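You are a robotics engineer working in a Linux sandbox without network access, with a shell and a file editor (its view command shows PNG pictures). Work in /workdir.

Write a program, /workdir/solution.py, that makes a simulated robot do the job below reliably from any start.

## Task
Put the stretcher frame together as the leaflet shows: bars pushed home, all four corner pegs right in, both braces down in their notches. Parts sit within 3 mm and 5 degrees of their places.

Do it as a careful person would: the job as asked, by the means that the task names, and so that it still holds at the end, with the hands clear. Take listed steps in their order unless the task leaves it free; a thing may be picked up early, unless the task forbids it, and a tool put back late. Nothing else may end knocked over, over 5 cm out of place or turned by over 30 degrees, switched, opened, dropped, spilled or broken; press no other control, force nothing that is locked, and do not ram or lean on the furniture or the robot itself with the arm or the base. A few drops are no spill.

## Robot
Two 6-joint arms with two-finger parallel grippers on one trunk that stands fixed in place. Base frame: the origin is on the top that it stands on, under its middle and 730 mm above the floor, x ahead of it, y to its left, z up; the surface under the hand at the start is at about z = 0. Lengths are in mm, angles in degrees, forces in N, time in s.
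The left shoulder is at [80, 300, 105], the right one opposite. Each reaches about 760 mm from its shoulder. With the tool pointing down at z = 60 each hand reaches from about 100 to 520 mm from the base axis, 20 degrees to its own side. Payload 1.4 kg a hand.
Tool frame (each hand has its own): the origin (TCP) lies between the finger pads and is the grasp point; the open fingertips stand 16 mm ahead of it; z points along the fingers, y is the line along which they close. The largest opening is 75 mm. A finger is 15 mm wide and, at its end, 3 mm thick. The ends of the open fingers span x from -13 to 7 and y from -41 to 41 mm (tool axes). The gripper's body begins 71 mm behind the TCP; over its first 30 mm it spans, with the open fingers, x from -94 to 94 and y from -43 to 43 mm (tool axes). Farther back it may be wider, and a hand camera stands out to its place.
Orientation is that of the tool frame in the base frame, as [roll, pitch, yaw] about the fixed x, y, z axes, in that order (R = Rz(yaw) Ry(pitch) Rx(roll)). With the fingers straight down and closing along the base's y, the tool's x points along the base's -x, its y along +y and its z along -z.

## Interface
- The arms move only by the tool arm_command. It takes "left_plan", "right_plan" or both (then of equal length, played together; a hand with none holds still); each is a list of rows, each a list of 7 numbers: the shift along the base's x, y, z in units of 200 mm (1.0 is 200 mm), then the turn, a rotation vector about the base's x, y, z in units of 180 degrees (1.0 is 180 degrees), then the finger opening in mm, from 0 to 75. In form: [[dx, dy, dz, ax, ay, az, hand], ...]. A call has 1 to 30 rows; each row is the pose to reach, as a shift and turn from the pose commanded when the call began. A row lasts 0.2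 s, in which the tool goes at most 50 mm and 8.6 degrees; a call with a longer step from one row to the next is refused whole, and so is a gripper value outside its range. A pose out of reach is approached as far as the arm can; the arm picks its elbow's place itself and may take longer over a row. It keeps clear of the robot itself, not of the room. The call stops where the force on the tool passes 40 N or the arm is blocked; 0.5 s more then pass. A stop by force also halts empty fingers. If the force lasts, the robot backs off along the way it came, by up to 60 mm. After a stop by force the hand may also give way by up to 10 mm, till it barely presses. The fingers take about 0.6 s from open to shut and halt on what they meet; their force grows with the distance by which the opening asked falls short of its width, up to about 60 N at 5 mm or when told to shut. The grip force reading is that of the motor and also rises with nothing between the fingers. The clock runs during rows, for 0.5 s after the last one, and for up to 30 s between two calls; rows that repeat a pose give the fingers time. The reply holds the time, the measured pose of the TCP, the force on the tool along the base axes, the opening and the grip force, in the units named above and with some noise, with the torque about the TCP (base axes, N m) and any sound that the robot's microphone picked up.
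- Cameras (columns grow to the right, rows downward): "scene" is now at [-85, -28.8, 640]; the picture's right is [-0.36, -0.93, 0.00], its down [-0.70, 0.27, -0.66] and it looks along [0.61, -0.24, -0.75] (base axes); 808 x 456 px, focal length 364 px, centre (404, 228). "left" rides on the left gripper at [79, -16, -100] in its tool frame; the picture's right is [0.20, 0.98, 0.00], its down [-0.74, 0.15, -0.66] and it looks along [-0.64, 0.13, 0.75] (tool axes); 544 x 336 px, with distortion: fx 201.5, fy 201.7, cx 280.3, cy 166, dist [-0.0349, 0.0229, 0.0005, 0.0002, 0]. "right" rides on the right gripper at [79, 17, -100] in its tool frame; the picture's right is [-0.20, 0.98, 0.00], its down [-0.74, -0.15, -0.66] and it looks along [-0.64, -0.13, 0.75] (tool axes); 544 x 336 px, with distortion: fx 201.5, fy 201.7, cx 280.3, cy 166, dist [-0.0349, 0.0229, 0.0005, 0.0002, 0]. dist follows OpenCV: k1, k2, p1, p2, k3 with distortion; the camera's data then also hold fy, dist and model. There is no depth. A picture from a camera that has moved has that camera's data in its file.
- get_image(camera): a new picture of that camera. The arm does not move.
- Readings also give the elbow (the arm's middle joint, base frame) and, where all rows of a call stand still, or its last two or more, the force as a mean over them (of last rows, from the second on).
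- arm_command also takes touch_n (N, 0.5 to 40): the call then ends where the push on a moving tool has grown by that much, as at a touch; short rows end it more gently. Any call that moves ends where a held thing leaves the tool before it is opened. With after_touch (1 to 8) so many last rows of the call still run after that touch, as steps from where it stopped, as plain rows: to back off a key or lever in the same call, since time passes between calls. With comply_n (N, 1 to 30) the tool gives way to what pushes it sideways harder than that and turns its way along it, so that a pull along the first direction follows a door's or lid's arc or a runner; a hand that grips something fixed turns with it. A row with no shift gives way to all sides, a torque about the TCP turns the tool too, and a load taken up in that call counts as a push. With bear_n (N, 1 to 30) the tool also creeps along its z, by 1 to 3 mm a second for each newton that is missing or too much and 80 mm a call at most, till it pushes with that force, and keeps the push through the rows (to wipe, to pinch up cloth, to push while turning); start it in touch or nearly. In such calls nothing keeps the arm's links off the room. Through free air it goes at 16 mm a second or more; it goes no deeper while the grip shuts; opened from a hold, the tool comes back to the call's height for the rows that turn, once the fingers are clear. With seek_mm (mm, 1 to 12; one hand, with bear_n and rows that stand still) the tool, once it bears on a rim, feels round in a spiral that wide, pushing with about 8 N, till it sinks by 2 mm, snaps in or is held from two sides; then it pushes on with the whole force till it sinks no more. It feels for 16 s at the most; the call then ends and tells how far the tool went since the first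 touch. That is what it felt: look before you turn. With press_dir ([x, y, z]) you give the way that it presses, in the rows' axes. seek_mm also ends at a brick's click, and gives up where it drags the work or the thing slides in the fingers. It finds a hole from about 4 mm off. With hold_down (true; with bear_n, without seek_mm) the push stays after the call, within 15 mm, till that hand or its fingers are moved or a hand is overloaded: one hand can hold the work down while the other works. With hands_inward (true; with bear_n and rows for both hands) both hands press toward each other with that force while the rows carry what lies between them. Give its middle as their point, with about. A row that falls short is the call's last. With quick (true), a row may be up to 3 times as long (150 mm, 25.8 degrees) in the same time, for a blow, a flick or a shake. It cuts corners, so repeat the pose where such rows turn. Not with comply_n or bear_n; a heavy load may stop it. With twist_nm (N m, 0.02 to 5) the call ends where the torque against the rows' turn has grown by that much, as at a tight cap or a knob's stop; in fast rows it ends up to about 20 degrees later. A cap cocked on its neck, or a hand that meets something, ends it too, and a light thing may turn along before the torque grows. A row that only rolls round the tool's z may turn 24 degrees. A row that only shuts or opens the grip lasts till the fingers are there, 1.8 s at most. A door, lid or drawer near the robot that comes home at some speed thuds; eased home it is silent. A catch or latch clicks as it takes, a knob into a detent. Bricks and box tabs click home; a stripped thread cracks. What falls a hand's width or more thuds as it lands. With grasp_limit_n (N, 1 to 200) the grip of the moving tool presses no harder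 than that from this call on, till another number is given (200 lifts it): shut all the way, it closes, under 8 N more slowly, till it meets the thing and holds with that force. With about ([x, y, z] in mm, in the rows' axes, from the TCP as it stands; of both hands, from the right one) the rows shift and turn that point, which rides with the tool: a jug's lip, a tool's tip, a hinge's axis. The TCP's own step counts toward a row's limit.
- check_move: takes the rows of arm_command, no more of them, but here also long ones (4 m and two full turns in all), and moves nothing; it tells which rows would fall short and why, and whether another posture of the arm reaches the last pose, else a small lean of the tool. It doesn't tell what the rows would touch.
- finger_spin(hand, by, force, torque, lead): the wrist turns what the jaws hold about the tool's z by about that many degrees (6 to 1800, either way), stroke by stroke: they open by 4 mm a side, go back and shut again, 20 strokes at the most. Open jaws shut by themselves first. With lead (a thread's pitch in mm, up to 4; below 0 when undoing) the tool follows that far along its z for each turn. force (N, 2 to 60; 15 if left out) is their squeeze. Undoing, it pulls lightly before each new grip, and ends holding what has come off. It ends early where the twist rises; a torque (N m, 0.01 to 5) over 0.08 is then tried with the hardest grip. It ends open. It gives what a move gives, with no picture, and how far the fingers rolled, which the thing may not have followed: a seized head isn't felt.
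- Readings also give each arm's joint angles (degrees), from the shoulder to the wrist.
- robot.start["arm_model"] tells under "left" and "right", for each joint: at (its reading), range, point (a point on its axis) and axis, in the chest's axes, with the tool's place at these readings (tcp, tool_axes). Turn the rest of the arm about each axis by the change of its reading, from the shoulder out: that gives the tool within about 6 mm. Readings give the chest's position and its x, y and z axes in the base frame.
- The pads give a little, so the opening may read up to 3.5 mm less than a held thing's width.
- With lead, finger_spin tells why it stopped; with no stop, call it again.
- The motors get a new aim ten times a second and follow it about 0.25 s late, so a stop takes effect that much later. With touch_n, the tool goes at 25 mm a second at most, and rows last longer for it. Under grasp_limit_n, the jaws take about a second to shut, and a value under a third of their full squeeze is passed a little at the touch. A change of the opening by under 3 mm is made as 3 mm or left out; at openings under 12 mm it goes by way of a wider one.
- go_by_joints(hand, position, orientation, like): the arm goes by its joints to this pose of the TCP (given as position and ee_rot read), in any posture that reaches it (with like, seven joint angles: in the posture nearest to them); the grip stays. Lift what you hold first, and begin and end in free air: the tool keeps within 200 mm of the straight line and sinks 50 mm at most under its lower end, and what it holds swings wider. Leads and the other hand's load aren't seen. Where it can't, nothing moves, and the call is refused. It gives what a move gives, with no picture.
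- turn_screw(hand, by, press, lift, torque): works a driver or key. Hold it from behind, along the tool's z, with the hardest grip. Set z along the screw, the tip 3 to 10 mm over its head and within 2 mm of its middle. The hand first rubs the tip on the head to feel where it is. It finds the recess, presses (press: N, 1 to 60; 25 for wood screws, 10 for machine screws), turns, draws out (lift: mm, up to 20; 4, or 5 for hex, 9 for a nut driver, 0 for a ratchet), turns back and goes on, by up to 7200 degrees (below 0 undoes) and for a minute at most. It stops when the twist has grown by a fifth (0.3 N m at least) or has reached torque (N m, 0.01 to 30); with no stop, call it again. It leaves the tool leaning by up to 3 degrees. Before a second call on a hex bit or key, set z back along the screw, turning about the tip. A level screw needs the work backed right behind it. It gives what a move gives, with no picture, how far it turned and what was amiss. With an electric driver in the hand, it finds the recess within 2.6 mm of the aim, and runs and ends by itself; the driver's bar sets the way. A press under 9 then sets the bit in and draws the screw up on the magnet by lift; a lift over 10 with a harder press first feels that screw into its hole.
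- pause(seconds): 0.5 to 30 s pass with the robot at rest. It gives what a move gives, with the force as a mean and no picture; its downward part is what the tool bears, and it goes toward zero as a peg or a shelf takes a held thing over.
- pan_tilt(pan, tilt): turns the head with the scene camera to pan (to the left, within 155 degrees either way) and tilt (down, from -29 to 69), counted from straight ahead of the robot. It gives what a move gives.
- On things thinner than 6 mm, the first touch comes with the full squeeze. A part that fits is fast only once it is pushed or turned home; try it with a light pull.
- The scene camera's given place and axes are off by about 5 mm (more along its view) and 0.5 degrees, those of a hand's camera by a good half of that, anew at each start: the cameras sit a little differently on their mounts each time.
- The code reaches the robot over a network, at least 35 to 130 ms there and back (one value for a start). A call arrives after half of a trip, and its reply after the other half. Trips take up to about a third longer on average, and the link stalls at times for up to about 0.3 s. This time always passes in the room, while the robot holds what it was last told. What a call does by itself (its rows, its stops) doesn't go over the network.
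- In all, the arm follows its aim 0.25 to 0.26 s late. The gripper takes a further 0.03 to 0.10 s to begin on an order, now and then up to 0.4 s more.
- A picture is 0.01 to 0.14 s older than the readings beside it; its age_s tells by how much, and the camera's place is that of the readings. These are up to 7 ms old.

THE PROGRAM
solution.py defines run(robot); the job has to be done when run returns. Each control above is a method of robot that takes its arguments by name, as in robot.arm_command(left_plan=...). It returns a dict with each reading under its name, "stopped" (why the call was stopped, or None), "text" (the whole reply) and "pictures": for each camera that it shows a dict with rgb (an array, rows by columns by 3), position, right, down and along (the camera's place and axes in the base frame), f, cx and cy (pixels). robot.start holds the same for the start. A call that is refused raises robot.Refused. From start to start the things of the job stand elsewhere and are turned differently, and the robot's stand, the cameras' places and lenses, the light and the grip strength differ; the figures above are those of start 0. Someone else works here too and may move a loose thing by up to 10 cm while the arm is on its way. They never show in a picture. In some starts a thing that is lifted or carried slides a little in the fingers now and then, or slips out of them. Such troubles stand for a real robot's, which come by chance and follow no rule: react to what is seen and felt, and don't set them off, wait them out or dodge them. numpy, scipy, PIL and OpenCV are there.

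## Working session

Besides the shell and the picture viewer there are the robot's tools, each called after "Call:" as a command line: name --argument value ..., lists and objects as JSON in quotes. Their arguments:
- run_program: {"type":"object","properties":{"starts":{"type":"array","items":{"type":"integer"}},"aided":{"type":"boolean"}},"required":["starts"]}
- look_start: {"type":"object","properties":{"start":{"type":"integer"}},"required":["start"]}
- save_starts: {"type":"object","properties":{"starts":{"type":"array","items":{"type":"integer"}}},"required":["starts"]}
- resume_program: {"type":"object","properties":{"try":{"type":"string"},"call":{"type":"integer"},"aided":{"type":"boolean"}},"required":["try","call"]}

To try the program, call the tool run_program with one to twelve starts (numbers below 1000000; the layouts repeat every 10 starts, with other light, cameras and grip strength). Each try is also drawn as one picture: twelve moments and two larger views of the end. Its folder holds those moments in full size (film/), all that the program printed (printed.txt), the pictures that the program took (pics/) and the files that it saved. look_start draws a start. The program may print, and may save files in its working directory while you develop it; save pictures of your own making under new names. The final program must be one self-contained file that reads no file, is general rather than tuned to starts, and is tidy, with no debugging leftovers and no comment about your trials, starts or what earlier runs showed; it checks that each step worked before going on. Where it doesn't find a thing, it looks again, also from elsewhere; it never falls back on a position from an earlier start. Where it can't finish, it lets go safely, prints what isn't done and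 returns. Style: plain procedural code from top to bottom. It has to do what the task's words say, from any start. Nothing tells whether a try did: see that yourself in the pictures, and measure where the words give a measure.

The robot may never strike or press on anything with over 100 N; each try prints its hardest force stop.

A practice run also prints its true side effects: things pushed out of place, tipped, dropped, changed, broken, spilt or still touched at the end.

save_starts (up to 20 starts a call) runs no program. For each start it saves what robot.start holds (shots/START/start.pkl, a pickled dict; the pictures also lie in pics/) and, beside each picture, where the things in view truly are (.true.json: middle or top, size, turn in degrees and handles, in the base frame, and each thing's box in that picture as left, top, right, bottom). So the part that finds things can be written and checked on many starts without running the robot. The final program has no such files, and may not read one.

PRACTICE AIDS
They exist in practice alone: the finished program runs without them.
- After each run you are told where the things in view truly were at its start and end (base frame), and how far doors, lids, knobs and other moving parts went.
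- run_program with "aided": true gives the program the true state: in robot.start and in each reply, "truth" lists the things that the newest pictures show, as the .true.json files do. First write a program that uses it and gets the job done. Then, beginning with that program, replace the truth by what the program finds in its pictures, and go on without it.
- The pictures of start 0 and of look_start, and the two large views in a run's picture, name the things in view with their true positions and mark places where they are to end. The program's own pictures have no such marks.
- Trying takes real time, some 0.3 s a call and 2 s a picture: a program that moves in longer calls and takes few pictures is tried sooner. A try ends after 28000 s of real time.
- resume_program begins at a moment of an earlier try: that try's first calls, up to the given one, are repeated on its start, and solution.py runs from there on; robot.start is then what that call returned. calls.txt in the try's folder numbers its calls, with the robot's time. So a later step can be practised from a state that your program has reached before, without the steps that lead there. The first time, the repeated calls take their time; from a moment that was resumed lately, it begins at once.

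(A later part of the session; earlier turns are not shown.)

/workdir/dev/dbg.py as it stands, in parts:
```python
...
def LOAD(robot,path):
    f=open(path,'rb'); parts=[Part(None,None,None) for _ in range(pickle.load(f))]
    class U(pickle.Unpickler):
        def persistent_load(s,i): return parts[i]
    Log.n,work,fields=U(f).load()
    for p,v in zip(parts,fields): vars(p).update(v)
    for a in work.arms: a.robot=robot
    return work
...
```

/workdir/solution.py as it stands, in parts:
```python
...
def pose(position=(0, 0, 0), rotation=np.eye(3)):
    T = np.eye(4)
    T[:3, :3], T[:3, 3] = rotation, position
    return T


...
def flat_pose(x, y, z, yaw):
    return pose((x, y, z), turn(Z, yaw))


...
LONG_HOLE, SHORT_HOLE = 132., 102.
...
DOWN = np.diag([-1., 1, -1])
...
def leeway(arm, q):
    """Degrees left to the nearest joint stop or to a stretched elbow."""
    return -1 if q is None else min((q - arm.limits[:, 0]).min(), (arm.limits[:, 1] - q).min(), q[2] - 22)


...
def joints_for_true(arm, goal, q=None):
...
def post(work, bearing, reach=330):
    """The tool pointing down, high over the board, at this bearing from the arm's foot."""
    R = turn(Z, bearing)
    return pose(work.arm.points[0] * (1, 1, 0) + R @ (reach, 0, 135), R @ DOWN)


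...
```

Call:
run_program --starts '[131,132,133,134,136,137,138,139,145,148,155,158]'

```text
start 131: the program ran to its end; ended at 1202 s after 746 calls; force stops 0; side effects: none; picture: runs/054_start131/film.png
truly, at the start (base frame, mm): long stretcher bar middle [251.0, -314.0, 23.0], turned 89.0 degrees; long stretcher bar middle [369.0, -691.0, 23.0], turned 180.0 degrees; short stretcher bar middle [382.0, -542.0, 23.0], turned 87.0 degrees; short stretcher bar middle [371.0, -91.0, 23.0], turned 91.0 degrees; short cross brace middle [371.0, -616.0, 18.0], turned 179.0 degrees; long cross brace middle [382.0, -16.0, 18.0], turned 179.0 degrees; corner peg middle [469.0, 67.0, 32.0], turned 89.0 degrees; corner peg middle [419.0, 68.0, 32.0], turned 89.0 degrees; corner peg middle [369.0, 69.0, 32.0], turned 89.0 degrees; corner peg middle [319.0, 70.0, 32.0], turned 89.0 degrees; work board middle [376.0, -316.0, 6.0], turned 89.0 degrees; peg holder middle [394.0, 68.0, 24.0], turned 89.0 degrees
truly, at the end (base frame, mm): long stretcher bar middle [247.0, -314.0, 23.0], turned 88.0 degrees; long stretcher bar middle [452.0, -320.0, 23.0], turned 88.0 degrees; short stretcher bar middle [345.0, -449.0, 23.0], turned 88.0 degrees; short stretcher bar middle [353.0, -185.0, 23.0], turned 88.0 degrees; short cross brace middle [349.0, -318.0, 28.0], turned 178.0 degrees; long cross brace middle [349.0, -318.0, 28.0], turned 89.0 degrees; corner peg middle [448.0, -452.0, 30.0], turned 21.0 degrees; corner peg middle [455.0, -188.0, 30.0], turned 49.0 degrees; corner peg middle [244.0, -446.0, 30.0], turned 5.0 degrees; corner peg middle [251.0, -182.0, 30.0], turned 70.0 degrees; peg holder middle [397.0, 71.0, 24.0], turned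 89.0 degrees; work board middle [376.0, -316.0, 6.0], turned 89.0 degrees; leaflet middle [24.0, -613.0, 133.0], turned 89.0 degrees
Trouble: the short bar isn't where it was
The frame is together.

start 132: the program ran to its end; ended at 1096 s after 652 calls; force stops 0; side effects: none; picture: runs/054_start132/film.png
truly, at the start (base frame, mm): long stretcher bar middle [254.0, -312.0, 23.0], turned 90.0 degrees; long stretcher bar middle [382.0, -686.0, 23.0], turned -179.0 degrees; short stretcher bar middle [391.0, -536.0, 23.0], turned 88.0 degrees; short stretcher bar middle [368.0, -86.0, 23.0], turned 92.0 degrees; short cross brace middle [381.0, -611.0, 18.0], turned -180.0 degrees; long cross brace middle [377.0, -11.0, 18.0], turned -180.0 degrees; corner peg middle [462.0, 75.0, 32.0], turned 90.0 degrees; corner peg middle [412.0, 75.0, 32.0], turned 90.0 degrees; corner peg middle [362.0, 74.0, 32.0], turned 90.0 degrees; corner peg middle [312.0, 74.0, 32.0], turned 90.0 degrees; work board middle [379.0, -311.0, 6.0], turned 90.0 degrees; peg holder middle [387.0, 74.0, 24.0], turned 90.0 degrees
truly, at the end (base frame, mm): long stretcher bar middle [256.0, -315.0, 23.0], turned 90.0 degrees; long stretcher bar middle [460.0, -313.0, 23.0], turned 90.0 degrees; short stretcher bar middle [359.0, -446.0, 23.0], turned 90.0 degrees; short stretcher bar middle [358.0, -182.0, 23.0], turned 90.0 degrees; short cross brace middle [358.0, -314.0, 28.0], turned -180.0 degrees; long cross brace middle [359.0, -315.0, 28.0], turned 90.0 degrees; corner peg middle [461.0, -445.0, 30.0], turned 22.0 degrees; corner peg middle [460.0, -181.0, 30.0], turned 60.0 degrees; corner peg middle [257.0, -447.0, 30.0], turned 7.0 degrees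; corner peg middle [255.0, -182.0, 30.0], turned 75.0 degrees; peg holder middle [388.0, 73.0, 24.0], turned 90.0 degrees; work board middle [379.0, -311.0, 6.0], turned 90.0 degrees; leaflet middle [45.0, -623.0, 133.0], turned 84.0 degrees
Trouble: the short bar isn't where it was
Trouble: the long bar isn't where it was
The frame is together.

start 133: the program ran to its end; ended at 990 s after 608 calls; force stops 0; side effects: none; picture: runs/054_start133/film.png
truly, at the start (base frame, mm): long stretcher bar middle [250.0, -305.0, 23.0], turned 90.0 degrees; long stretcher bar middle [375.0, -680.0, 23.0], turned -179.0 degrees; short stretcher bar middle [385.0, -530.0, 23.0], turned 88.0 degrees; short stretcher bar middle [365.0, -80.0, 23.0], turned 92.0 degrees; short cross brace middle [375.0, -605.0, 18.0], turned 180.0 degrees; long cross brace middle [375.0, -5.0, 18.0], turned 180.0 degrees; corner peg middle [460.0, 80.0, 32.0], turned 90.0 degrees; corner peg middle [410.0, 80.0, 32.0], turned 90.0 degrees; corner peg middle [360.0, 80.0, 32.0], turned 90.0 degrees; corner peg middle [310.0, 80.0, 32.0], turned 90.0 degrees; work board middle [375.0, -305.0, 6.0], turned 90.0 degrees; peg holder middle [385.0, 80.0, 24.0], turned 90.0 degrees
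truly, at the end (base frame, mm): long stretcher bar middle [249.0, -306.0, 23.0], turned 90.0 degrees; long stretcher bar middle [453.0, -306.0, 23.0], turned 90.0 degrees; short stretcher bar middle [351.0, -438.0, 23.0], turned 90.0 degrees; short stretcher bar middle [350.0, -173.0, 23.0], turned 90.0 degrees; short cross brace middle [350.0, -306.0, 28.0], turned -180.0 degrees; long cross brace middle [351.0, -307.0, 28.0], turned 90.0 degrees; corner peg middle [453.0, -438.0, 30.0], turned 27.0 degrees; corner peg middle [452.0, -173.0, 30.0], turned 62.0 degrees; corner peg middle [249.0, -438.0, 30.0], turned 1.0 degrees; corner peg middle [248.0, -174.0, 30.0], turned 69.0 degrees; peg holder middle [386.0, 78.0, 24.0], turned 90.0 degrees; work board middle [375.0, -305.0, 6.0], turned 90.0 degrees; leaflet middle [65.0, -661.0, 133.0], turned 95.0 degrees
The frame is together.

start 134: the program ran to its end; ended at 1046 s after 645 calls; force stops 0; side effects: none; picture: runs/054_start134/film.png
truly, at the start (base frame, mm): long stretcher bar middle [250.0, -305.0, 23.0], turned 90.0 degrees; long stretcher bar middle [375.0, -680.0, 23.0], turned -179.0 degrees; short stretcher bar middle [385.0, -530.0, 23.0], turned 88.0 degrees; short stretcher bar middle [365.0, -80.0, 23.0], turned 92.0 degrees; short cross brace middle [375.0, -605.0, 18.0], turned 180.0 degrees; long cross brace middle [375.0, -5.0, 18.0], turned 180.0 degrees; corner peg middle [460.0, 80.0, 32.0], turned 90.0 degrees; corner peg middle [410.0, 80.0, 32.0], turned 90.0 degrees; corner peg middle [360.0, 80.0, 32.0], turned 90.0 degrees; corner peg middle [310.0, 80.0, 32.0], turned 90.0 degrees; work board middle [375.0, -305.0, 6.0], turned 90.0 degrees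; peg holder middle [385.0, 80.0, 24.0], turned 90.0 degrees
truly, at the end (base frame, mm): long stretcher bar middle [249.0, -306.0, 23.0], turned 90.0 degrees; long stretcher bar middle [453.0, -305.0, 23.0], turned 90.0 degrees; short stretcher bar middle [352.0, -438.0, 23.0], turned 90.0 degrees; short stretcher bar middle [350.0, -174.0, 23.0], turned 90.0 degrees; short cross brace middle [351.0, -306.0, 28.0], turned -180.0 degrees; long cross brace middle [351.0, -307.0, 28.0], turned 90.0 degrees; corner peg middle [454.0, -437.0, 30.0], turned 26.0 degrees; corner peg middle [452.0, -173.0, 30.0], turned 62.0 degrees; corner peg middle [250.0, -438.0, 30.0], turned 4.0 degrees; corner peg middle [249.0, -174.0, 30.0], turned 72.0 degrees; peg holder middle [388.0, 83.0, 24.0], turned 89.0 degrees; work board middle [375.0, -305.0, 6.0], turned 90.0 degrees; leaflet middle [23.0, -642.0, 133.0], turned 96.0 degrees
The frame is together.

start 136: the program ran to its end; ended at 955 s after 593 calls; force stops 0; side effects: none; picture: runs/054_start136/film.png
truly, at the start (base frame, mm): long stretcher bar middle [249.0, -296.0, 23.0], turned 91.0 degrees; long stretcher bar middle [380.0, -669.0, 23.0], turned -178.0 degrees; short stretcher bar middle [387.0, -519.0, 23.0], turned 89.0 degrees; short stretcher bar middle [360.0, -69.0, 23.0], turned 93.0 degrees; short cross brace middle [379.0, -594.0, 18.0], turned -179.0 degrees; long cross brace middle [369.0, 6.0, 18.0], turned -179.0 degrees; corner peg middle [452.0, 93.0, 32.0], turned 91.0 degrees; corner peg middle [402.0, 92.0, 32.0], turned 91.0 degrees; corner peg middle [352.0, 91.0, 32.0], turned 91.0 degrees; corner peg middle [302.0, 90.0, 32.0], turned 91.0 degrees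; work board middle [374.0, -294.0, 6.0], turned 91.0 degrees; peg holder middle [377.0, 91.0, 24.0], turned 91.0 degrees
truly, at the end (base frame, mm): long stretcher bar middle [247.0, -298.0, 23.0], turned 91.0 degrees; long stretcher bar middle [451.0, -295.0, 23.0], turned 91.0 degrees; short stretcher bar middle [351.0, -428.0, 23.0], turned 91.0 degrees; short stretcher bar middle [347.0, -164.0, 23.0], turned 91.0 degrees; short cross brace middle [349.0, -297.0, 28.0], turned -179.0 degrees; long cross brace middle [349.0, -297.0, 28.0], turned 91.0 degrees; corner peg middle [453.0, -426.0, 30.0], turned 29.0 degrees; corner peg middle [448.0, -162.0, 30.0], turned 62.0 degrees; corner peg middle [249.0, -430.0, 30.0], turned 6.0 degrees; corner peg middle [245.0, -166.0, 30.0], turned 72.0 degrees; peg holder middle [380.0, 93.0, 24.0], turned 90.0 degrees; work board middle [374.0, -294.0, 6.0], turned 91.0 degrees; leaflet middle [39.0, -645.0, 133.0], turned 84.0 degrees
The frame is together.

start 137: the program ran to its end; ended at 962 s after 573 calls; force stops 0; side effects: none; picture: runs/054_start137/film.png
truly, at the start (base frame, mm): long stretcher bar middle [247.0, -304.0, 23.0], turned 90.0 degrees; long stretcher bar middle [372.0, -679.0, 23.0], turned -179.0 degrees; short stretcher bar middle [382.0, -529.0, 23.0], turned 88.0 degrees; short stretcher bar middle [363.0, -79.0, 23.0], turned 92.0 degrees; short cross brace middle [372.0, -604.0, 18.0], turned 180.0 degrees; long cross brace middle [373.0, -4.0, 18.0], turned 180.0 degrees; corner peg middle [458.0, 80.0, 32.0], turned 90.0 degrees; corner peg middle [408.0, 81.0, 32.0], turned 90.0 degrees; corner peg middle [358.0, 81.0, 32.0], turned 90.0 degrees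; corner peg middle [308.0, 81.0, 32.0], turned 90.0 degrees; leaflet middle [29.0, -624.0, 133.0], turned 78.0 degrees; peg holder middle [383.0, 81.0, 24.0], turned 90.0 degrees; work board middle [372.0, -304.0, 6.0], turned 90.0 degrees
truly, at the end (base frame, mm): long stretcher bar middle [247.0, -309.0, 23.0], turned 90.0 degrees; long stretcher bar middle [451.0, -308.0, 23.0], turned 90.0 degrees; short stretcher bar middle [349.0, -440.0, 23.0], turned 90.0 degrees; short stretcher bar middle [347.0, -177.0, 23.0], turned 90.0 degrees; short cross brace middle [348.0, -309.0, 28.0], turned -180.0 degrees; long cross brace middle [349.0, -310.0, 28.0], turned 90.0 degrees; corner peg middle [452.0, -440.0, 30.0], turned 26.0 degrees; corner peg middle [450.0, -176.0, 30.0], turned 60.0 degrees; corner peg middle [248.0, -441.0, 30.0], turned -3.0 degrees; corner peg middle [246.0, -177.0, 30.0], turned 75.0 degrees; peg holder middle [383.0, 82.0, 24.0], turned 89.0 degrees; work board middle [372.0, -304.0, 6.0], turned 90.0 degrees; leaflet middle [29.0, -624.0, 133.0], turned 78.0 degrees
The frame is together.

start 138: the program ran to its end; ended at 1003 s after 614 calls; force stops 0; side effects: none; picture: runs/054_start138/film.png
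truly, at the start (base frame, mm): long stretcher bar middle [296.0, -297.0, 23.0], turned 90.0 degrees; long stretcher bar middle [424.0, -671.0, 23.0], turned -179.0 degrees; short stretcher bar middle [433.0, -521.0, 23.0], turned 88.0 degrees; short stretcher bar middle [410.0, -71.0, 23.0], turned 92.0 degrees; short cross brace middle [424.0, -596.0, 18.0], turned -180.0 degrees; long cross brace middle [419.0, 4.0, 18.0], turned -180.0 degrees; corner peg middle [503.0, 89.0, 32.0], turned 90.0 degrees; corner peg middle [453.0, 89.0, 32.0], turned 90.0 degrees; corner peg middle [403.0, 89.0, 32.0], turned 90.0 degrees; corner peg middle [353.0, 88.0, 32.0], turned 90.0 degrees; leaflet middle [65.0, -634.0, 133.0], turned 94.0 degrees; peg holder middle [428.0, 89.0, 24.0], turned 90.0 degrees; work board middle [421.0, -296.0, 6.0], turned 90.0 degrees
truly, at the end (base frame, mm): long stretcher bar middle [280.0, -299.0, 23.0], turned 91.0 degrees; long stretcher bar middle [484.0, -296.0, 23.0], turned 91.0 degrees; short stretcher bar middle [384.0, -429.0, 23.0], turned 91.0 degrees; short stretcher bar middle [380.0, -165.0, 23.0], turned 91.0 degrees; short cross brace middle [382.0, -298.0, 28.0], turned -179.0 degrees; long cross brace middle [382.0, -298.0, 28.0], turned 91.0 degrees; corner peg middle [486.0, -428.0, 30.0], turned 36.0 degrees; corner peg middle [482.0, -164.0, 30.0], turned 46.0 degrees; corner peg middle [282.0, -431.0, 30.0], turned 13.0 degrees; corner peg middle [278.0, -166.0, 30.0], turned 76.0 degrees; peg holder middle [432.0, 90.0, 24.0], turned 90.0 degrees; leaflet middle [65.0, -634.0, 133.0], turned 94.0 degrees; work board middle [421.0, -296.0, 6.0], turned 90.0 degrees
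The frame is together.

start 139: the program ran to its end; ended at 335 s after 246 calls; force stops 0; side effects: none; picture: runs/054_start139/film.png
truly, at the start (base frame, mm): long stretcher bar middle [250.0, -305.0, 23.0], turned 90.0 degrees; long stretcher bar middle [375.0, -680.0, 23.0], turned -179.0 degrees; short stretcher bar middle [385.0, -530.0, 23.0], turned 88.0 degrees; short stretcher bar middle [365.0, -80.0, 23.0], turned 92.0 degrees; short cross brace middle [375.0, -605.0, 18.0], turned 180.0 degrees; long cross brace middle [375.0, -5.0, 18.0], turned 180.0 degrees; corner peg middle [460.0, 80.0, 32.0], turned 90.0 degrees; corner peg middle [410.0, 80.0, 32.0], turned 90.0 degrees; corner peg middle [360.0, 80.0, 32.0], turned 90.0 degrees; corner peg middle [310.0, 80.0, 32.0], turned 90.0 degrees; leaflet middle [45.0, -662.0, 133.0], turned 88.0 degrees; peg holder middle [385.0, 80.0, 24.0], turned 90.0 degrees; work board middle [375.0, -305.0, 6.0], turned 90.0 degrees
truly, at the end (base frame, mm): long stretcher bar middle [250.0, -305.0, 23.0], turned 90.0 degrees; long stretcher bar middle [374.0, -679.0, 23.0], turned -178.0 degrees; short stretcher bar middle [352.0, -438.0, 23.0], turned 90.0 degrees; short stretcher bar middle [352.0, -172.0, 23.0], turned 90.0 degrees; short cross brace middle [375.0, -605.0, 18.0], turned -180.0 degrees; long cross brace middle [375.0, -5.0, 18.0], turned -180.0 degrees; corner peg middle [460.0, 80.0, 32.0], turned 90.0 degrees; corner peg middle [410.0, 80.0, 32.0], turned 90.0 degrees; corner peg middle [360.0, 80.0, 32.0], turned 90.0 degrees; corner peg middle [310.0, 80.0, 32.0], turned 90.0 degrees; peg holder middle [385.0, 80.0, 24.0], turned 90.0 degrees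; work board middle [375.0, -305.0, 6.0], turned 90.0 degrees; leaflet middle [45.0, -662.0, 133.0], turned 88.0 degrees
Trouble: the right arm stopped: what it held has slipped out
Trouble: the arm can't reach [ 390. -300.  135.]
Trouble: the arm can't reach [ 390. -300.  135.]
Trouble: the arm can't reach [ 390. -300.  135.]
Trouble: the arm can't reach [ 390. -300.  135.]
Trouble: the arm can't reach [ 390. -300.  135.]
Trouble: the arm can't reach [ 390. -300.  135.]
Trouble: the arm can't reach [ 390. -300.  135.]
Trouble: the arm can't reach [ 390. -300.  135.]
Trouble: the arm can't reach [ 390. -300.  135.]
Trouble: the arm can't reach [ 390. -300.  135.]
Trouble: the arm can't reach [ 390. -300.  135.]
Trouble: the arm can't reach [ 390. -300.  135.]
Not done: the second long bar isn't home; a corner peg isn't in; a corner peg isn't in; a corner peg isn't in; a corner peg isn't in; the short brace isn't down; the long brace isn't down.

start 145: the program ran to its end; ended at 960 s after 581 calls; force stops 0; side effects: none; picture: runs/054_start145/film.png
truly, at the start (base frame, mm): long stretcher bar middle [306.0, -292.0, 23.0], turned 90.0 degrees; long stretcher bar middle [433.0, -666.0, 23.0], turned -179.0 degrees; short stretcher bar middle [442.0, -516.0, 23.0], turned 88.0 degrees; short stretcher bar middle [419.0, -66.0, 23.0], turned 92.0 degrees; short cross brace middle [433.0, -591.0, 18.0], turned -180.0 degrees; long cross brace middle [428.0, 9.0, 18.0], turned -180.0 degrees; corner peg middle [513.0, 94.0, 32.0], turned 90.0 degrees; corner peg middle [463.0, 94.0, 32.0], turned 90.0 degrees; corner peg middle [413.0, 93.0, 32.0], turned 90.0 degrees; corner peg middle [363.0, 93.0, 32.0], turned 90.0 degrees;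 leaflet middle [83.0, -636.0, 133.0], turned 101.0 degrees; peg holder middle [438.0, 94.0, 24.0], turned 90.0 degrees; work board middle [431.0, -291.0, 6.0], turned 90.0 degrees; tape measure middle [-145.0, -885.0, 33.0], turned -70.0 degrees
truly, at the end (base frame, mm): long stretcher bar middle [276.0, -292.0, 23.0], turned 90.0 degrees; long stretcher bar middle [481.0, -291.0, 23.0], turned 90.0 degrees; short stretcher bar middle [378.0, -424.0, 23.0], turned 90.0 degrees; short stretcher bar middle [377.0, -160.0, 23.0], turned 90.0 degrees; short cross brace middle [378.0, -292.0, 28.0], turned -180.0 degrees; long cross brace middle [378.0, -293.0, 28.0], turned 90.0 degrees; corner peg middle [481.0, -423.0, 30.0], turned 44.0 degrees; corner peg middle [480.0, -159.0, 30.0], turned 74.0 degrees; corner peg middle [277.0, -424.0, 30.0], turned 15.0 degrees; corner peg middle [276.0, -160.0, 30.0], turned 75.0 degrees; peg holder middle [443.0, 95.0, 24.0], turned 91.0 degrees; leaflet middle [83.0, -636.0, 133.0], turned 101.0 degrees; work board middle [431.0, -291.0, 6.0], turned 90.0 degrees
The frame is together.

start 148: the program ran to its end; ended at 1080 s after 659 calls; force stops 0; side effects: none; picture: runs/054_start148/film.png
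truly, at the start (base frame, mm): long stretcher bar middle [296.0, -297.0, 23.0], turned 90.0 degrees; long stretcher bar middle [424.0, -671.0, 23.0], turned -179.0 degrees; short stretcher bar middle [433.0, -521.0, 23.0], turned 88.0 degrees; short stretcher bar middle [410.0, -71.0, 23.0], turned 92.0 degrees; short cross brace middle [424.0, -596.0, 18.0], turned -180.0 degrees; long cross brace middle [419.0, 4.0, 18.0], turned -180.0 degrees; corner peg middle [503.0, 89.0, 32.0], turned 90.0 degrees; corner peg middle [453.0, 89.0, 32.0], turned 90.0 degrees; corner peg middle [403.0, 89.0, 32.0], turned 90.0 degrees; corner peg middle [353.0, 88.0, 32.0], turned 90.0 degrees; leaflet middle [65.0, -634.0, 133.0], turned 94.0 degrees; peg holder middle [428.0, 89.0, 24.0], turned 90.0 degrees; work board middle [421.0, -296.0, 6.0], turned 90.0 degrees; tape measure middle [-145.0, -885.0, 33.0], turned -70.0 degrees
truly, at the end (base frame, mm): long stretcher bar middle [270.0, -298.0, 23.0], turned 90.0 degrees; long stretcher bar middle [474.0, -296.0, 23.0], turned 90.0 degrees; short stretcher bar middle [373.0, -429.0, 23.0], turned 90.0 degrees; short stretcher bar middle [371.0, -164.0, 23.0], turned 90.0 degrees; short cross brace middle [372.0, -297.0, 28.0], turned -180.0 degrees; long cross brace middle [372.0, -298.0, 28.0], turned 90.0 degrees; corner peg middle [475.0, -428.0, 30.0], turned 35.0 degrees; corner peg middle [473.0, -164.0, 30.0], turned 65.0 degrees; corner peg middle [271.0, -429.0, 30.0], turned 12.0 degrees; corner peg middle [269.0, -165.0, 30.0], turned 69.0 degrees; peg holder middle [429.0, 90.0, 24.0], turned 91.0 degrees; leaflet middle [65.0, -634.0, 133.0], turned 94.0 degrees; work board middle [421.0, -296.0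, 6.0], turned 90.0 degrees
The frame is together.

start 155: the program ran to its end; ended at 1101 s after 660 calls; force stops 0; side effects: none; picture: runs/054_start155/film.png
truly, at the start (base frame, mm): long stretcher bar middle [306.0, -292.0, 23.0], turned 90.0 degrees; long stretcher bar middle [433.0, -666.0, 23.0], turned -179.0 degrees; short stretcher bar middle [442.0, -516.0, 23.0], turned 88.0 degrees; short stretcher bar middle [419.0, -66.0, 23.0], turned 92.0 degrees; short cross brace middle [433.0, -591.0, 18.0], turned -180.0 degrees; long cross brace middle [428.0, 9.0, 18.0], turned -180.0 degrees; corner peg middle [513.0, 94.0, 32.0], turned 90.0 degrees; corner peg middle [463.0, 94.0, 32.0], turned 90.0 degrees; corner peg middle [413.0, 93.0, 32.0], turned 90.0 degrees; corner peg middle [363.0, 93.0, 32.0], turned 90.0 degrees; leaflet middle [83.0, -636.0, 133.0], turned 101.0 degrees; peg holder middle [438.0, 94.0, 24.0], turned 90.0 degrees; work board middle [431.0, -291.0, 6.0], turned 90.0 degrees; tape measure middle [-145.0, -885.0, 33.0], turned -70.0 degrees
truly, at the end (base frame, mm): long stretcher bar middle [275.0, -295.0, 23.0], turned 89.0 degrees; long stretcher bar middle [479.0, -297.0, 23.0], turned 89.0 degrees; short stretcher bar middle [376.0, -428.0, 23.0], turned 89.0 degrees; short stretcher bar middle [379.0, -164.0, 23.0], turned 89.0 degrees; short cross brace middle [377.0, -296.0, 28.0], turned 180.0 degrees; long cross brace middle [378.0, -297.0, 28.0], turned 89.0 degrees; corner peg middle [478.0, -429.0, 30.0], turned 31.0 degrees; corner peg middle [480.0, -165.0, 30.0], turned 63.0 degrees; corner peg middle [274.0, -427.0, 30.0], turned 13.0 degrees; corner peg middle [277.0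, -163.0, 30.0], turned 75.0 degrees; peg holder middle [441.0, 94.0, 24.0], turned 90.0 degrees; leaflet middle [83.0, -636.0, 133.0], turned 101.0 degrees; work board middle [431.0, -291.0, 6.0], turned 90.0 degrees
Trouble: the right arm stopped: what it held has slipped out
The frame is together.

start 158: the program ran to its end; ended at 950 s after 583 calls; force stops 0; side effects: none; picture: runs/054_start158/film.png
truly, at the start (base frame, mm): long stretcher bar middle [296.0, -297.0, 23.0], turned 90.0 degrees; long stretcher bar middle [424.0, -671.0, 23.0], turned -179.0 degrees; short stretcher bar middle [433.0, -521.0, 23.0], turned 88.0 degrees; short stretcher bar middle [410.0, -71.0, 23.0], turned 92.0 degrees; short cross brace middle [424.0, -596.0, 18.0], turned -180.0 degrees; long cross brace middle [419.0, 4.0, 18.0], turned -180.0 degrees; corner peg middle [503.0, 89.0, 32.0], turned 90.0 degrees; corner peg middle [453.0, 89.0, 32.0], turned 90.0 degrees; corner peg middle [403.0, 89.0, 32.0], turned 90.0 degrees; corner peg middle [353.0, 88.0, 32.0], turned 90.0 degrees; leaflet middle [65.0, -634.0, 133.0], turned 94.0 degrees; peg holder middle [428.0, 89.0, 24.0], turned 90.0 degrees; work board middle [421.0, -296.0, 6.0], turned 90.0 degrees
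truly, at the end (base frame, mm): long stretcher bar middle [272.0, -296.0, 23.0], turned 91.0 degrees; long stretcher bar middle [476.0, -294.0, 23.0], turned 90.0 degrees; short stretcher bar middle [375.0, -426.0, 23.0], turned 90.0 degrees; short stretcher bar middle [373.0, -162.0, 23.0], turned 91.0 degrees; short cross brace middle [374.0, -295.0, 28.0], turned -180.0 degrees; long cross brace middle [374.0, -296.0, 28.0], turned 90.0 degrees; corner peg middle [477.0, -426.0, 30.0], turned 33.0 degrees; corner peg middle [475.0, -162.0, 30.0], turned 66.0 degrees; corner peg middle [274.0, -428.0, 30.0], turned 15.0 degrees; corner peg middle [271.0, -163.0, 30.0], turned 72.0 degrees; peg holder middle [430.0, 88.0, 24.0], turned 91.0 degrees; leaflet middle [65.0, -634.0, 133.0], turned 94.0 degrees; work board middle [421.0, -296.0, 6.0], turned 90.0 degrees
The frame is together.
```

```bash
cd /workdir && sed -n 150,250p runs/054_start139/calls.txt | cut -c1-200; ls runs/054_start139/pics | tail -20
```

```text
150 223.8 s get_image
151 226.4 s arm_command
152 228.1 s arm_command
153 229.7 s arm_command
154 229.8 s get_image
155 231.6 s arm_command
156 231.8 s get_image
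157 233.7 s arm_command
158 235.4 s arm_command
159 237.0 s arm_command
160 238.6 s arm_command
161 240.3 s arm_command
162 241.9 s arm_command
163 242.0 s get_image
164 247.4 s arm_command
165 249.1 s arm_command
166 251.6 s arm_command
167 254.0 s arm_command
168 254.1 s get_image
169 256.7 s arm_command
170 256.8 s get_image
171 262.4 s arm_command
172 262.6 s get_image
173 265.0 s arm_command
174 266.7 s arm_command
175 268.4 s arm_command
176 268.5 s get_image
177 270.6 s arm_command
178 270.8 s get_image
179 272.9 s arm_command
180 274.6 s arm_command
181 274.7 s get_image
182 276.7 s arm_command
183 276.8 s get_image
184 280.2 s arm_command
185 282.0 s arm_command
186 282.9 s go_by_joints
187 284.4 s pan_tilt
188 287.2 s arm_command
189 287.4 s get_image
190 287.6 s get_image
191 288.5 s go_by_joints
192 289.7 s pan_tilt
193 291.4 s arm_command
194 291.5 s get_image
195 291.7 s get_image
196 292.7 s go_by_joints
197 293.9 s pan_tilt
198 295.5 s arm_command
199 295.6 s get_image
200 295.8 s get_image
201 296.7 s go_by_joints
202 297.9 s pan_tilt
203 299.5 s arm_command
204 299.6 s get_image
205 299.8 s get_image
206 300.8 s go_by_joints
207 301.9 s pan_tilt
208 303.6 s arm_command
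209 303.7 s get_image
210 303.9 s get_image
211 304.9 s go_by_joints
212 306.1 s pan_tilt
213 307.7 s arm_command
214 307.8 s get_image
215 308.0 s get_image
216 309.0 s go_by_joints
217 310.2 s pan_tilt
218 311.8 s arm_command
219 311.9 s get_image
220 312.1 s get_image
221 313.1 s go_by_joints
222 314.3 s pan_tilt
223 315.9 s arm_command
224 316.0 s get_image
225 316.2 s get_image
226 317.2 s go_by_joints
227 318.4 s pan_tilt
228 320.0 s arm_command
229 320.1 s get_image
230 320.3 s get_image
231 321.3 s go_by_joints
232 322.5 s pan_tilt
233 324.2 s arm_command
234 324.4 s get_image
235 324.5 s get_image
236 325.5 s go_by_joints
237 326.7 s pan_tilt
238 328.4 s arm_command
239 328.5 s get_image
240 328.6 s get_image
241 329.6 s go_by_joints
242 330.9 s pan_tilt
243 332.6 s arm_command
244 332.7 s get_image
245 332.9 s get_image
246 334.6 s arm_command
258_scene.json
258_scene.png
259_right.json
259_right.png
263_scene.json
263_scene.png
264_right.json
264_right.png
268_scene.json
268_scene.png
269_right.json
269_right.png
273_scene.json
273_scene.png
274_right.json
274_right.png
278_scene.json
278_scene.png
279_right.json
279_right.png
```

View /workdir/runs/054_start139/film.png

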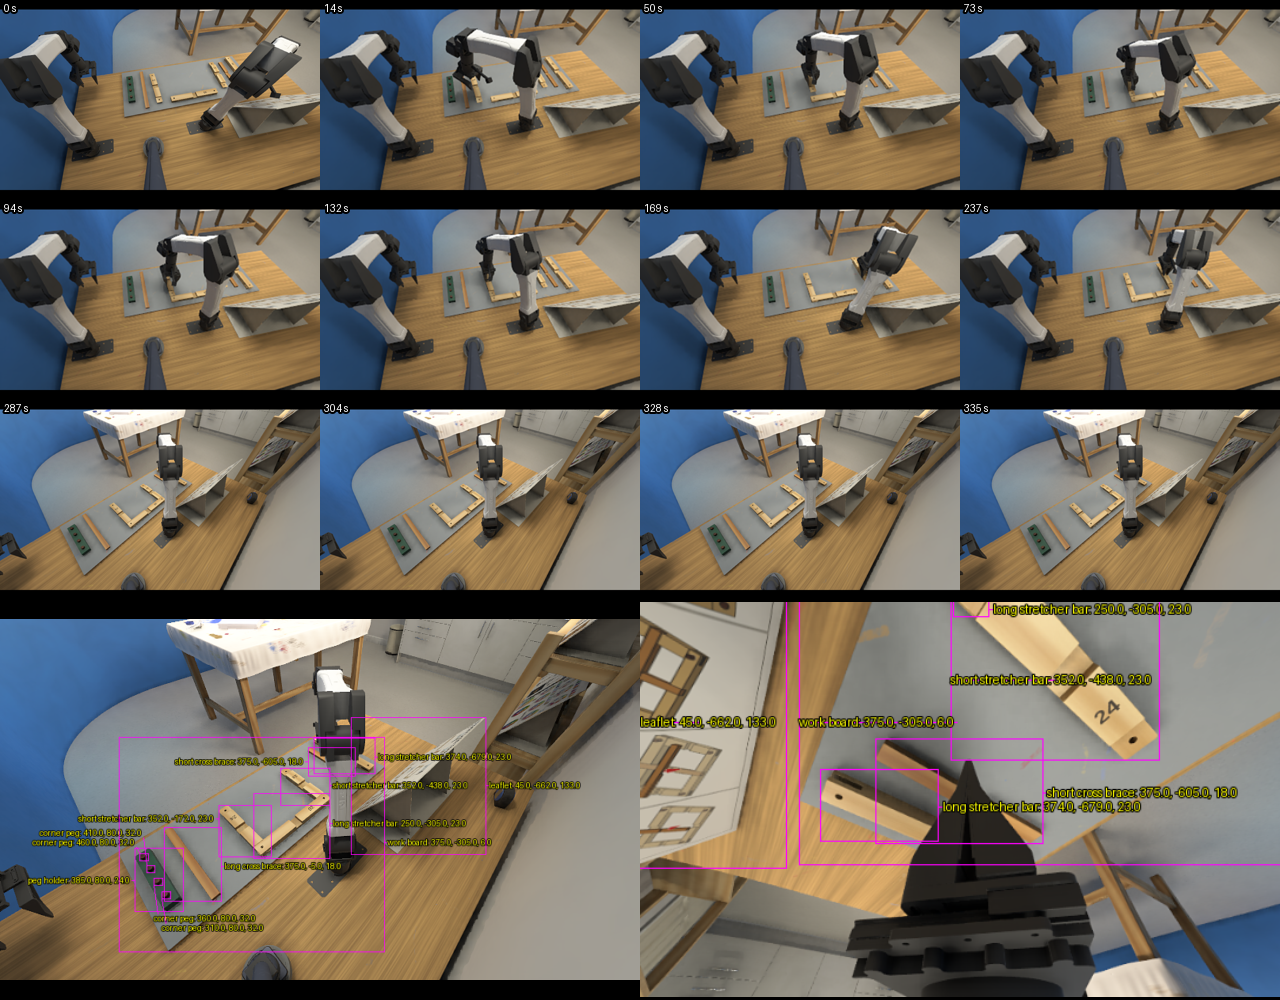

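```bash
cd /workdir && ./mk e4 && cat dev/dbg.py | head -120
```

```text
import pickle, os, copy
np.set_printoptions(precision=1,suppress=True,linewidth=220)
class Log:
    def __init__(s, robot):
        s.r=robot; s.start=robot.start; s.Refused=robot.Refused; s.f=open('log.pkl','wb'); Log.n=0
        pickle.dump(('start',{},robot.start),s.f); s.f.flush()
    def __getattr__(s,name):
        def call(**kw):
            r=getattr(s.r,name)(**kw); Log.n+=1
            pickle.dump((name,kw,{k:v for k,v in r.items() if k!='pictures' or kw.get('camera')=='scene'}),s.f); s.f.flush()
            return r
        return call
def overlay(view,s=2):
    im=cv2.resize(np.round(255*view.light**(1/GAMMA)).astype(np.uint8)[:,:,::-1],None,fx=s,fy=s,interpolation=cv2.INTER_CUBIC)
    if hasattr(view,'debug'):
        samples,offsets,match,motion,step,good=view.debug
        px=samples.pixels+samples.normals*(motion@step)[:,None]
        for p,g,w in zip(px,good,samples.weight):
            cv2.circle(im,tuple(np.round(((p+.5)*s-.5)*8).astype(int)),7,((0,200,0) if w>.5 else (200,200,0)) if g else (0,0,255),-1,cv2.LINE_AA,3)
    return im
def NAME(work,p):
    if not hasattr(work,'pegs'): return p.kind
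    for n,q in zip(['A','S0','S1','B','sb','lb','h','p0','p1','p2','p3','bd'],work.bars+work.braces+[work.holder]+work.pegs+[work.board]):
        if q is p: return n
    return p.kind
def DEBUG(work,view,parts,d,picture=None):
    arm=work.arm
    if picture is not None:
        with open('looks.pkl','ab') as f: pickle.dump((Log.n,{**picture,'rgb':cv2.imencode('.jpg',picture['rgb'],[1,97])[1]},view.camera,[{**vars(p),'seat':None,'name':NAME(work,p)} for p in parts],arm.mount,arm.opening,d,error_spread(arm)),f)
    os.makedirs('ov',exist_ok=True)
    cv2.imwrite(f'ov/{Log.n:04d}.jpg',overlay(view),[1,85])
    with open('looks.txt','a') as f: print(f'  [{Log.n}] look',d,' '.join(f'{NAME(work,p)}:{p.seen:.0f}/{p.share:.1f}' for p in parts if p.seen>12),file=f)
def xyy(T): return np.r_[T[:2,3],yaw_of(T)]
def DEBUG_FRAME(work):
    print('frame A',xyy(work.first.pose),*[f'{NAME(work,p)} {xyy(o).round(2).tolist()}' for p in work.bars[1:]+work.braces for o in [off_home(work,p)] if norm(o[:3,3])<70])
_print=print; LOUD=False
def print(*a,**k):
    if 'file' in k: return _print(*a,**k)
    if str(a[0]).startswith(('Trouble','Not','The frame','found')) or LOUD: _print(f'[{Log.n}]',*a)
    with open('looks.txt','a') as f: _print(f'[{Log.n}]',*a,file=f)
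def SAVE(work,name):
    robots=[a.robot for a in work.arms]
    for a in work.arms: a.robot=None
    ids={id(p):i for i,p in enumerate(work.parts)}
    class P(pickle.Pickler):
        def persistent_id(s,o): return ids.get(id(o))
    with open(f'ck_{name}.pkl','wb') as f:
        pickle.dump(len(ids),f); P(f).dump((Log.n,work,[vars(p) for p in work.parts]))
    for a,r in zip(work.arms,robots): a.robot=r
def LOAD(robot,path):
    f=open(path,'rb'); parts=[Part(None,None,None) for _ in range(pickle.load(f))]
    class U(pickle.Unpickler):
        def persistent_load(s,i): return parts[i]
    Log.n,work,fields=U(f).load()
    for p,v in zip(parts,fields): vars(p).update(v)
    for a in work.arms: a.robot=robot
    return work
def DEBUG_TRIM(arm,step,way,aim):
    with open('trims.pkl','ab') as f: pickle.dump((Log.n,arm.q,arm.aim,arm.way,arm.taken_up,arm.lag.copy(),step,aim),f)
STROKES=[]
def DEBUG_STROKE(h,f): STROKES.append(f'{h:.1f}({f[2]:.0f})')
def DEBUG_NOTE(*a):
    print(*a,*STROKES); STROKES.clear()
def DEBUG_STEP(work,name):
    with open('looks.txt','a') as f: _print(f'[{Log.n}] STEP',name,file=f)
    SAVE(work,str(Log.n))
```

Call:
run_program --starts '[139]'

```text
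start 139: the program ran to its end; ended at 1026 s after 601 calls; force stops 0; side effects: none; picture: runs/055_start139/film.png
truly, at the start (base frame, mm): long stretcher bar middle [250.0, -305.0, 23.0], turned 90.0 degrees; long stretcher bar middle [375.0, -680.0, 23.0], turned -179.0 degrees; short stretcher bar middle [385.0, -530.0, 23.0], turned 88.0 degrees; short stretcher bar middle [365.0, -80.0, 23.0], turned 92.0 degrees; short cross brace middle [375.0, -605.0, 18.0], turned 180.0 degrees; long cross brace middle [375.0, -5.0, 18.0], turned 180.0 degrees; corner peg middle [460.0, 80.0, 32.0], turned 90.0 degrees; corner peg middle [410.0, 80.0, 32.0], turned 90.0 degrees; corner peg middle [360.0, 80.0, 32.0], turned 90.0 degrees; corner peg middle [310.0, 80.0, 32.0], turned 90.0 degrees; leaflet middle [45.0, -662.0, 133.0], turned 88.0 degrees; peg holder middle [385.0, 80.0, 24.0], turned 90.0 degrees; work board middle [375.0, -305.0, 6.0], turned 90.0 degrees
truly, at the end (base frame, mm): long stretcher bar middle [248.0, -306.0, 23.0], turned 90.0 degrees; long stretcher bar middle [452.0, -307.0, 23.0], turned 90.0 degrees; short stretcher bar middle [350.0, -439.0, 23.0], turned 90.0 degrees; short stretcher bar middle [352.0, -174.0, 23.0], turned 90.0 degrees; short cross brace middle [351.0, -307.0, 28.0], turned 180.0 degrees; long cross brace middle [351.0, -307.0, 28.0], turned 90.0 degrees; corner peg middle [451.0, -439.0, 30.0], turned 25.0 degrees; corner peg middle [453.0, -175.0, 30.0], turned 61.0 degrees; corner peg middle [248.0, -438.0, 30.0], turned 2.0 degrees; corner peg middle [249.0, -174.0, 30.0], turned 68.0 degrees; peg holder middle [386.0, 81.0, 24.0], turned 89.0 degrees; work board middle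 [375.0, -305.0, 6.0], turned 90.0 degrees; leaflet middle [45.0, -662.0, 133.0], turned 88.0 degrees
[323] found lb [373.9 -12.   -0.1] -> [374.9 -91.4  -4.5] 12.0 [-240.1  140.6]
[600] The frame is together.
```

```bash
cd /workdir && cat > dev/t60.py <<'EOF'
import sys,glob,os
exec(open('/workdir/solution.py').read().split('\n_run=run')[0])
_print('limits')
for run_dir in sys.argv[1:]:
    cks=sorted(glob.glob(run_dir+'/ck_*.pkl'),key=lambda s:int(s.split('ck_')[1][:-4]))
    out=[]
    for ck in cks:
        work=LOAD(None,ck); arm=work.arm
        posts=[(b,330) for b in (-55,-42,-30,-15,0,15,30,42,55)]+[(15,270),(-15,270)]
        lee=[leeway(arm,joints_for_true(arm,post(work,*p))) for p in posts]
        out.append(min(lee))
    q=joints_for_true(arm,post(work,0))
    _print(run_dir,np.array(out),q)
_print(arm.limits.T)
EOF
python3 dev/t60.py runs/055_start139 runs/049_start1{04,06,07,09,10,11,13,14,16,17,18,25}
```

```text
limits
runs/055_start139 [0.3 0.1 0.1 0.1 0.3 0.4 0.3 0.4 0.5] [ 0.9 27.1 69.3 87.5 89.3  3. ]
runs/049_start104 [5.6 5.7 5.6 5.6 5.9 6.  6.  6.  6. ] [ 1.  22.4 75.6 82.  91.5  1. ]
runs/049_start106 [8.7 8.7 8.7 8.4 9.  9.  8.9 9.1 8.8] [ 1.1 19.9 78.4 78.3 90.2  3. ]
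runs/049_start107 [3.2 3.1 3.1 3.1 3.1 3.2 3.3 3.  3.5] [ 0.  24.4 73.1 84.2 89.2 -0.2]
runs/049_start109 [1.4 1.3 1.3 1.3 1.2 1.3 1.3 1.5 1.5 1.5] [-0.6 24.1 73.6 86.1 89.2  1.6]
runs/049_start110 [4.8 4.7 4.8 4.8 4.7 4.8 4.8 4.6 4.9] [-0.3 23.4 74.2 83.1 89.9 -7.2]
runs/049_start111 [7.4 7.3 7.4 7.3 7.3 7.3 7.3 7.4 7.7 7.2 7.  7.6] [-1.1 20.  78.7 79.3 88.7  1.9]
runs/049_start113 [ 9.4  9.5  9.7  9.8  9.9 10.  10.   9.9 10. ] [-0.7 17.9 81.  77.4 88.7 -1. ]
runs/049_start114 [5.7 5.7 5.9 6.  5.9 6.  6.  6.  6. ] [ 0.5 22.8 75.  82.  91.4  0.2]
runs/049_start116 [8.8 8.9 8.9 8.9 9.  9.  9.2 9.2 9.2 9.1 9.2 9. ] [ 0.2 20.8 77.2 78.6 90.1  1.7]
runs/049_start117 [2.4 2.2 2.2 2.  2.1 2.2 2.1 2.6 2.6] [-0.5 26.7 69.6 85.4 89.  -0.4]
runs/049_start118 [7.4 7.4 7.4 7.3 7.1 7.1 7.2 7.  7.1 7.2] [-0.2 21.9 76.2 80.4 92.2 -1.9]
runs/049_start125 [7.  7.  7.3 7.3 7.3 7.4 7.4 7.2 7.1 7.  6.9] [-0.6 20.7 77.8 80.1 86.8 -0.3]
[[-148.  -88.    2.  -88.    2. -118.]
 [ 173.  118.  175.   88.  178.  118.]]
```

```bash
cd /workdir && cat > dev/t61.py <<'EOF'
import sys,glob,os
exec(open('/workdir/solution.py').read().split('\n_run=run')[0])
for run_dir in sys.argv[1:]:
    cks=sorted(glob.glob(run_dir+'/ck_*.pkl'),key=lambda s:int(s.split('ck_')[1][:-4]))
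    try: work=LOAD(None,cks[-1])
    except Exception as e: _print(run_dir,e); continue
    arm=work.arm
    over=[work.first.pose @ flat_pose(x, 45, 105, 90) @ pose(rotation=DOWN) for x in (-50,50)]
    along=[work.first.pose @ flat_pose(0, SHORT_HOLE, 95, yaw) @ pose((-80, -arm.mount[1, 3], 0), DOWN) for yaw in (0, 180)]
    f=lambda Ts: np.array([leeway(arm,joints_for_true(arm,T)) for T in Ts])
    _print(run_dir,'post',f([post(work,0),post(work,15,270)]),'over',f(over),'along',f(along), 'A',work.first.pose[:2,3]-arm.points[0,:2])
EOF
python3 dev/t61.py runs/055_start139 runs/04[789]_*
```

```text
runs/055_start139 post [0.5 5.7] over [11.  10.9] along [13.7 12.6] A [187.4 -14.4]
runs/047_start82 post [ 7.5 11. ] over [15.6 15.5] along [18.1 17.2] A [194.7 -17.4]
runs/047_start83 post [10.3 13.3] over [17.6 17.6] along [20.1 18.8] A [188.2  -7.1]
runs/047_start84 post [ 6.6 10. ] over [14.6 14.6] along [17.2 16.1] A [195.8  -7.2]
runs/047_start86 post [ 9.9 13. ] over [17.3 17.2] along [17.7 19.5] A [190.4   7.5]
runs/047_start87 post [3.6 7.8] over [12.7 12.7] along [15.4 14.1] A [185.8   0.3]
runs/047_start89 post [1.3 5.7] over [10.8 10.7] along [13.6 12.1] A [193.6 -18.7]
runs/047_start90 post [5.2 9.2] over [14.  13.9] along [16.7 13.2] A [193.9  -7.1]
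runs/047_start91 post [ 8.1 11.7] over [16.3 16.3] along [18.6 18.1] A [191.2 -17.4]
runs/047_start92 post [ 7.3 10.8] over [15.4 15.5] along [17.9 17.1] A [192.  -13.3]
runs/047_start93 post [ 9.5 13. ] over [17.6 17.6] along [20.2 18.4] A [179.   -6.8]
runs/047_start95 post [ 7.9 11.3] over [15.5 15.6] along [18.2 17. ] A [214.4  13.5]
runs/047_start98 post [ 7.9 11.4] over [15.7 15.7] along [18.5 17.1] A [214.1  -1.4]
runs/048_start100 post [4.6 9. ] over [14.2 14.2] along [16.7 13.3] A [185.1 -11.3]
runs/048_start101 post [ 8.6 11.7] over [16.1 16.2] along [18.7 17.9] A [195.5 -18.3]
runs/048_start102 post [ 6.9 10.6] over [15.4 15.4] along [17.7 16.9] A [187.6 -19. ]
runs/048_start103 post [ 9.6 13.1] over [17.7 17.6] along [20.1 18.2] A [185.2  -9.6]
runs/048_start105 post [ 8.4 11.4] over [15.4 15.4] along [18.1 16.5] A [223.2  12.6]
runs/048_start108 post [ 7.4 11.1] over [15.6 15.7] along [18.3 17.1] A [209.3  -0.1]
runs/048_start112 post [ 6.7 10.7] over [15.5 15.4] along [18.2 17.2] A [186.4 -10.7]
runs/048_start115 post [ 8.1 11.3] over [15.4 15.3] along [18.1 16.3] A [220.   6.]
runs/048_start94 post [ 7.3 10.2] over [14.7 14.7] along [17.2 16.2] A [201.1  -8.4]
runs/048_start96 post [ 9.9 13. ] over [17.3 17.3] along [19.1 19.6] A [192.3   4.3]
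runs/048_start97 post [2.8 7.6] over [12.7 12.7] along [15.4 14.4] A [182.7  -0.7]
runs/048_start99 post [1.3 5.8] over [10.7 10.6] along [13.4 11.8] A [194.8  -1.7]
runs/049_start104 post [ 6. 10.] over [14.7 14.8] along [16.8 16.8] A [189.9 -12.5]
runs/049_start106 post [ 9.7 12.7] over [17.2 17.2] along [19.  19.1] A [185.9  -7.5]
runs/049_start107 post [3.8 7.9] over [12.8 12.7] along [15.3 14.4] A [185.7  -7.3]
runs/049_start109 post [1.9 6.1] over [10.9 10.7] along [13.5 11.9] A [200.   -7.4]
runs/049_start110 post [4.9 9.2] over [14.1 14.1] along [16.8 13.2] A [187.9  -3.6]
runs/049_start111 post [ 8.7 11.9] over [16.3 16. ] along [18.9 17.8] A [192.5 -12.8]
runs/049_start113 post [10.6 13.4] over [17.7 17.7] along [20.1 18.9] A [194.6  -4.9]
runs/049_start114 post [ 6. 10.] over [14.9 14.8] along [17.4 16.5] A [188.7  -6.2]
runs/049_start116 post [ 9.4 12.8] over [17.3 17.4] along [18.8 19.7] A [183.7   0.4]
runs/049_start117 post [2.6 7.5] over [12.8 12.8] along [15.5 14.6] A [176.9  -6.7]
runs/049_start118 post [ 7.6 11.3] over [15.6 15.6] along [18.3 16.8] A [211.6   8.2]
runs/049_start125 post [ 7.9 11. ] over [15.2 15.4] along [18.  17.1] A [217.7   3. ]
```

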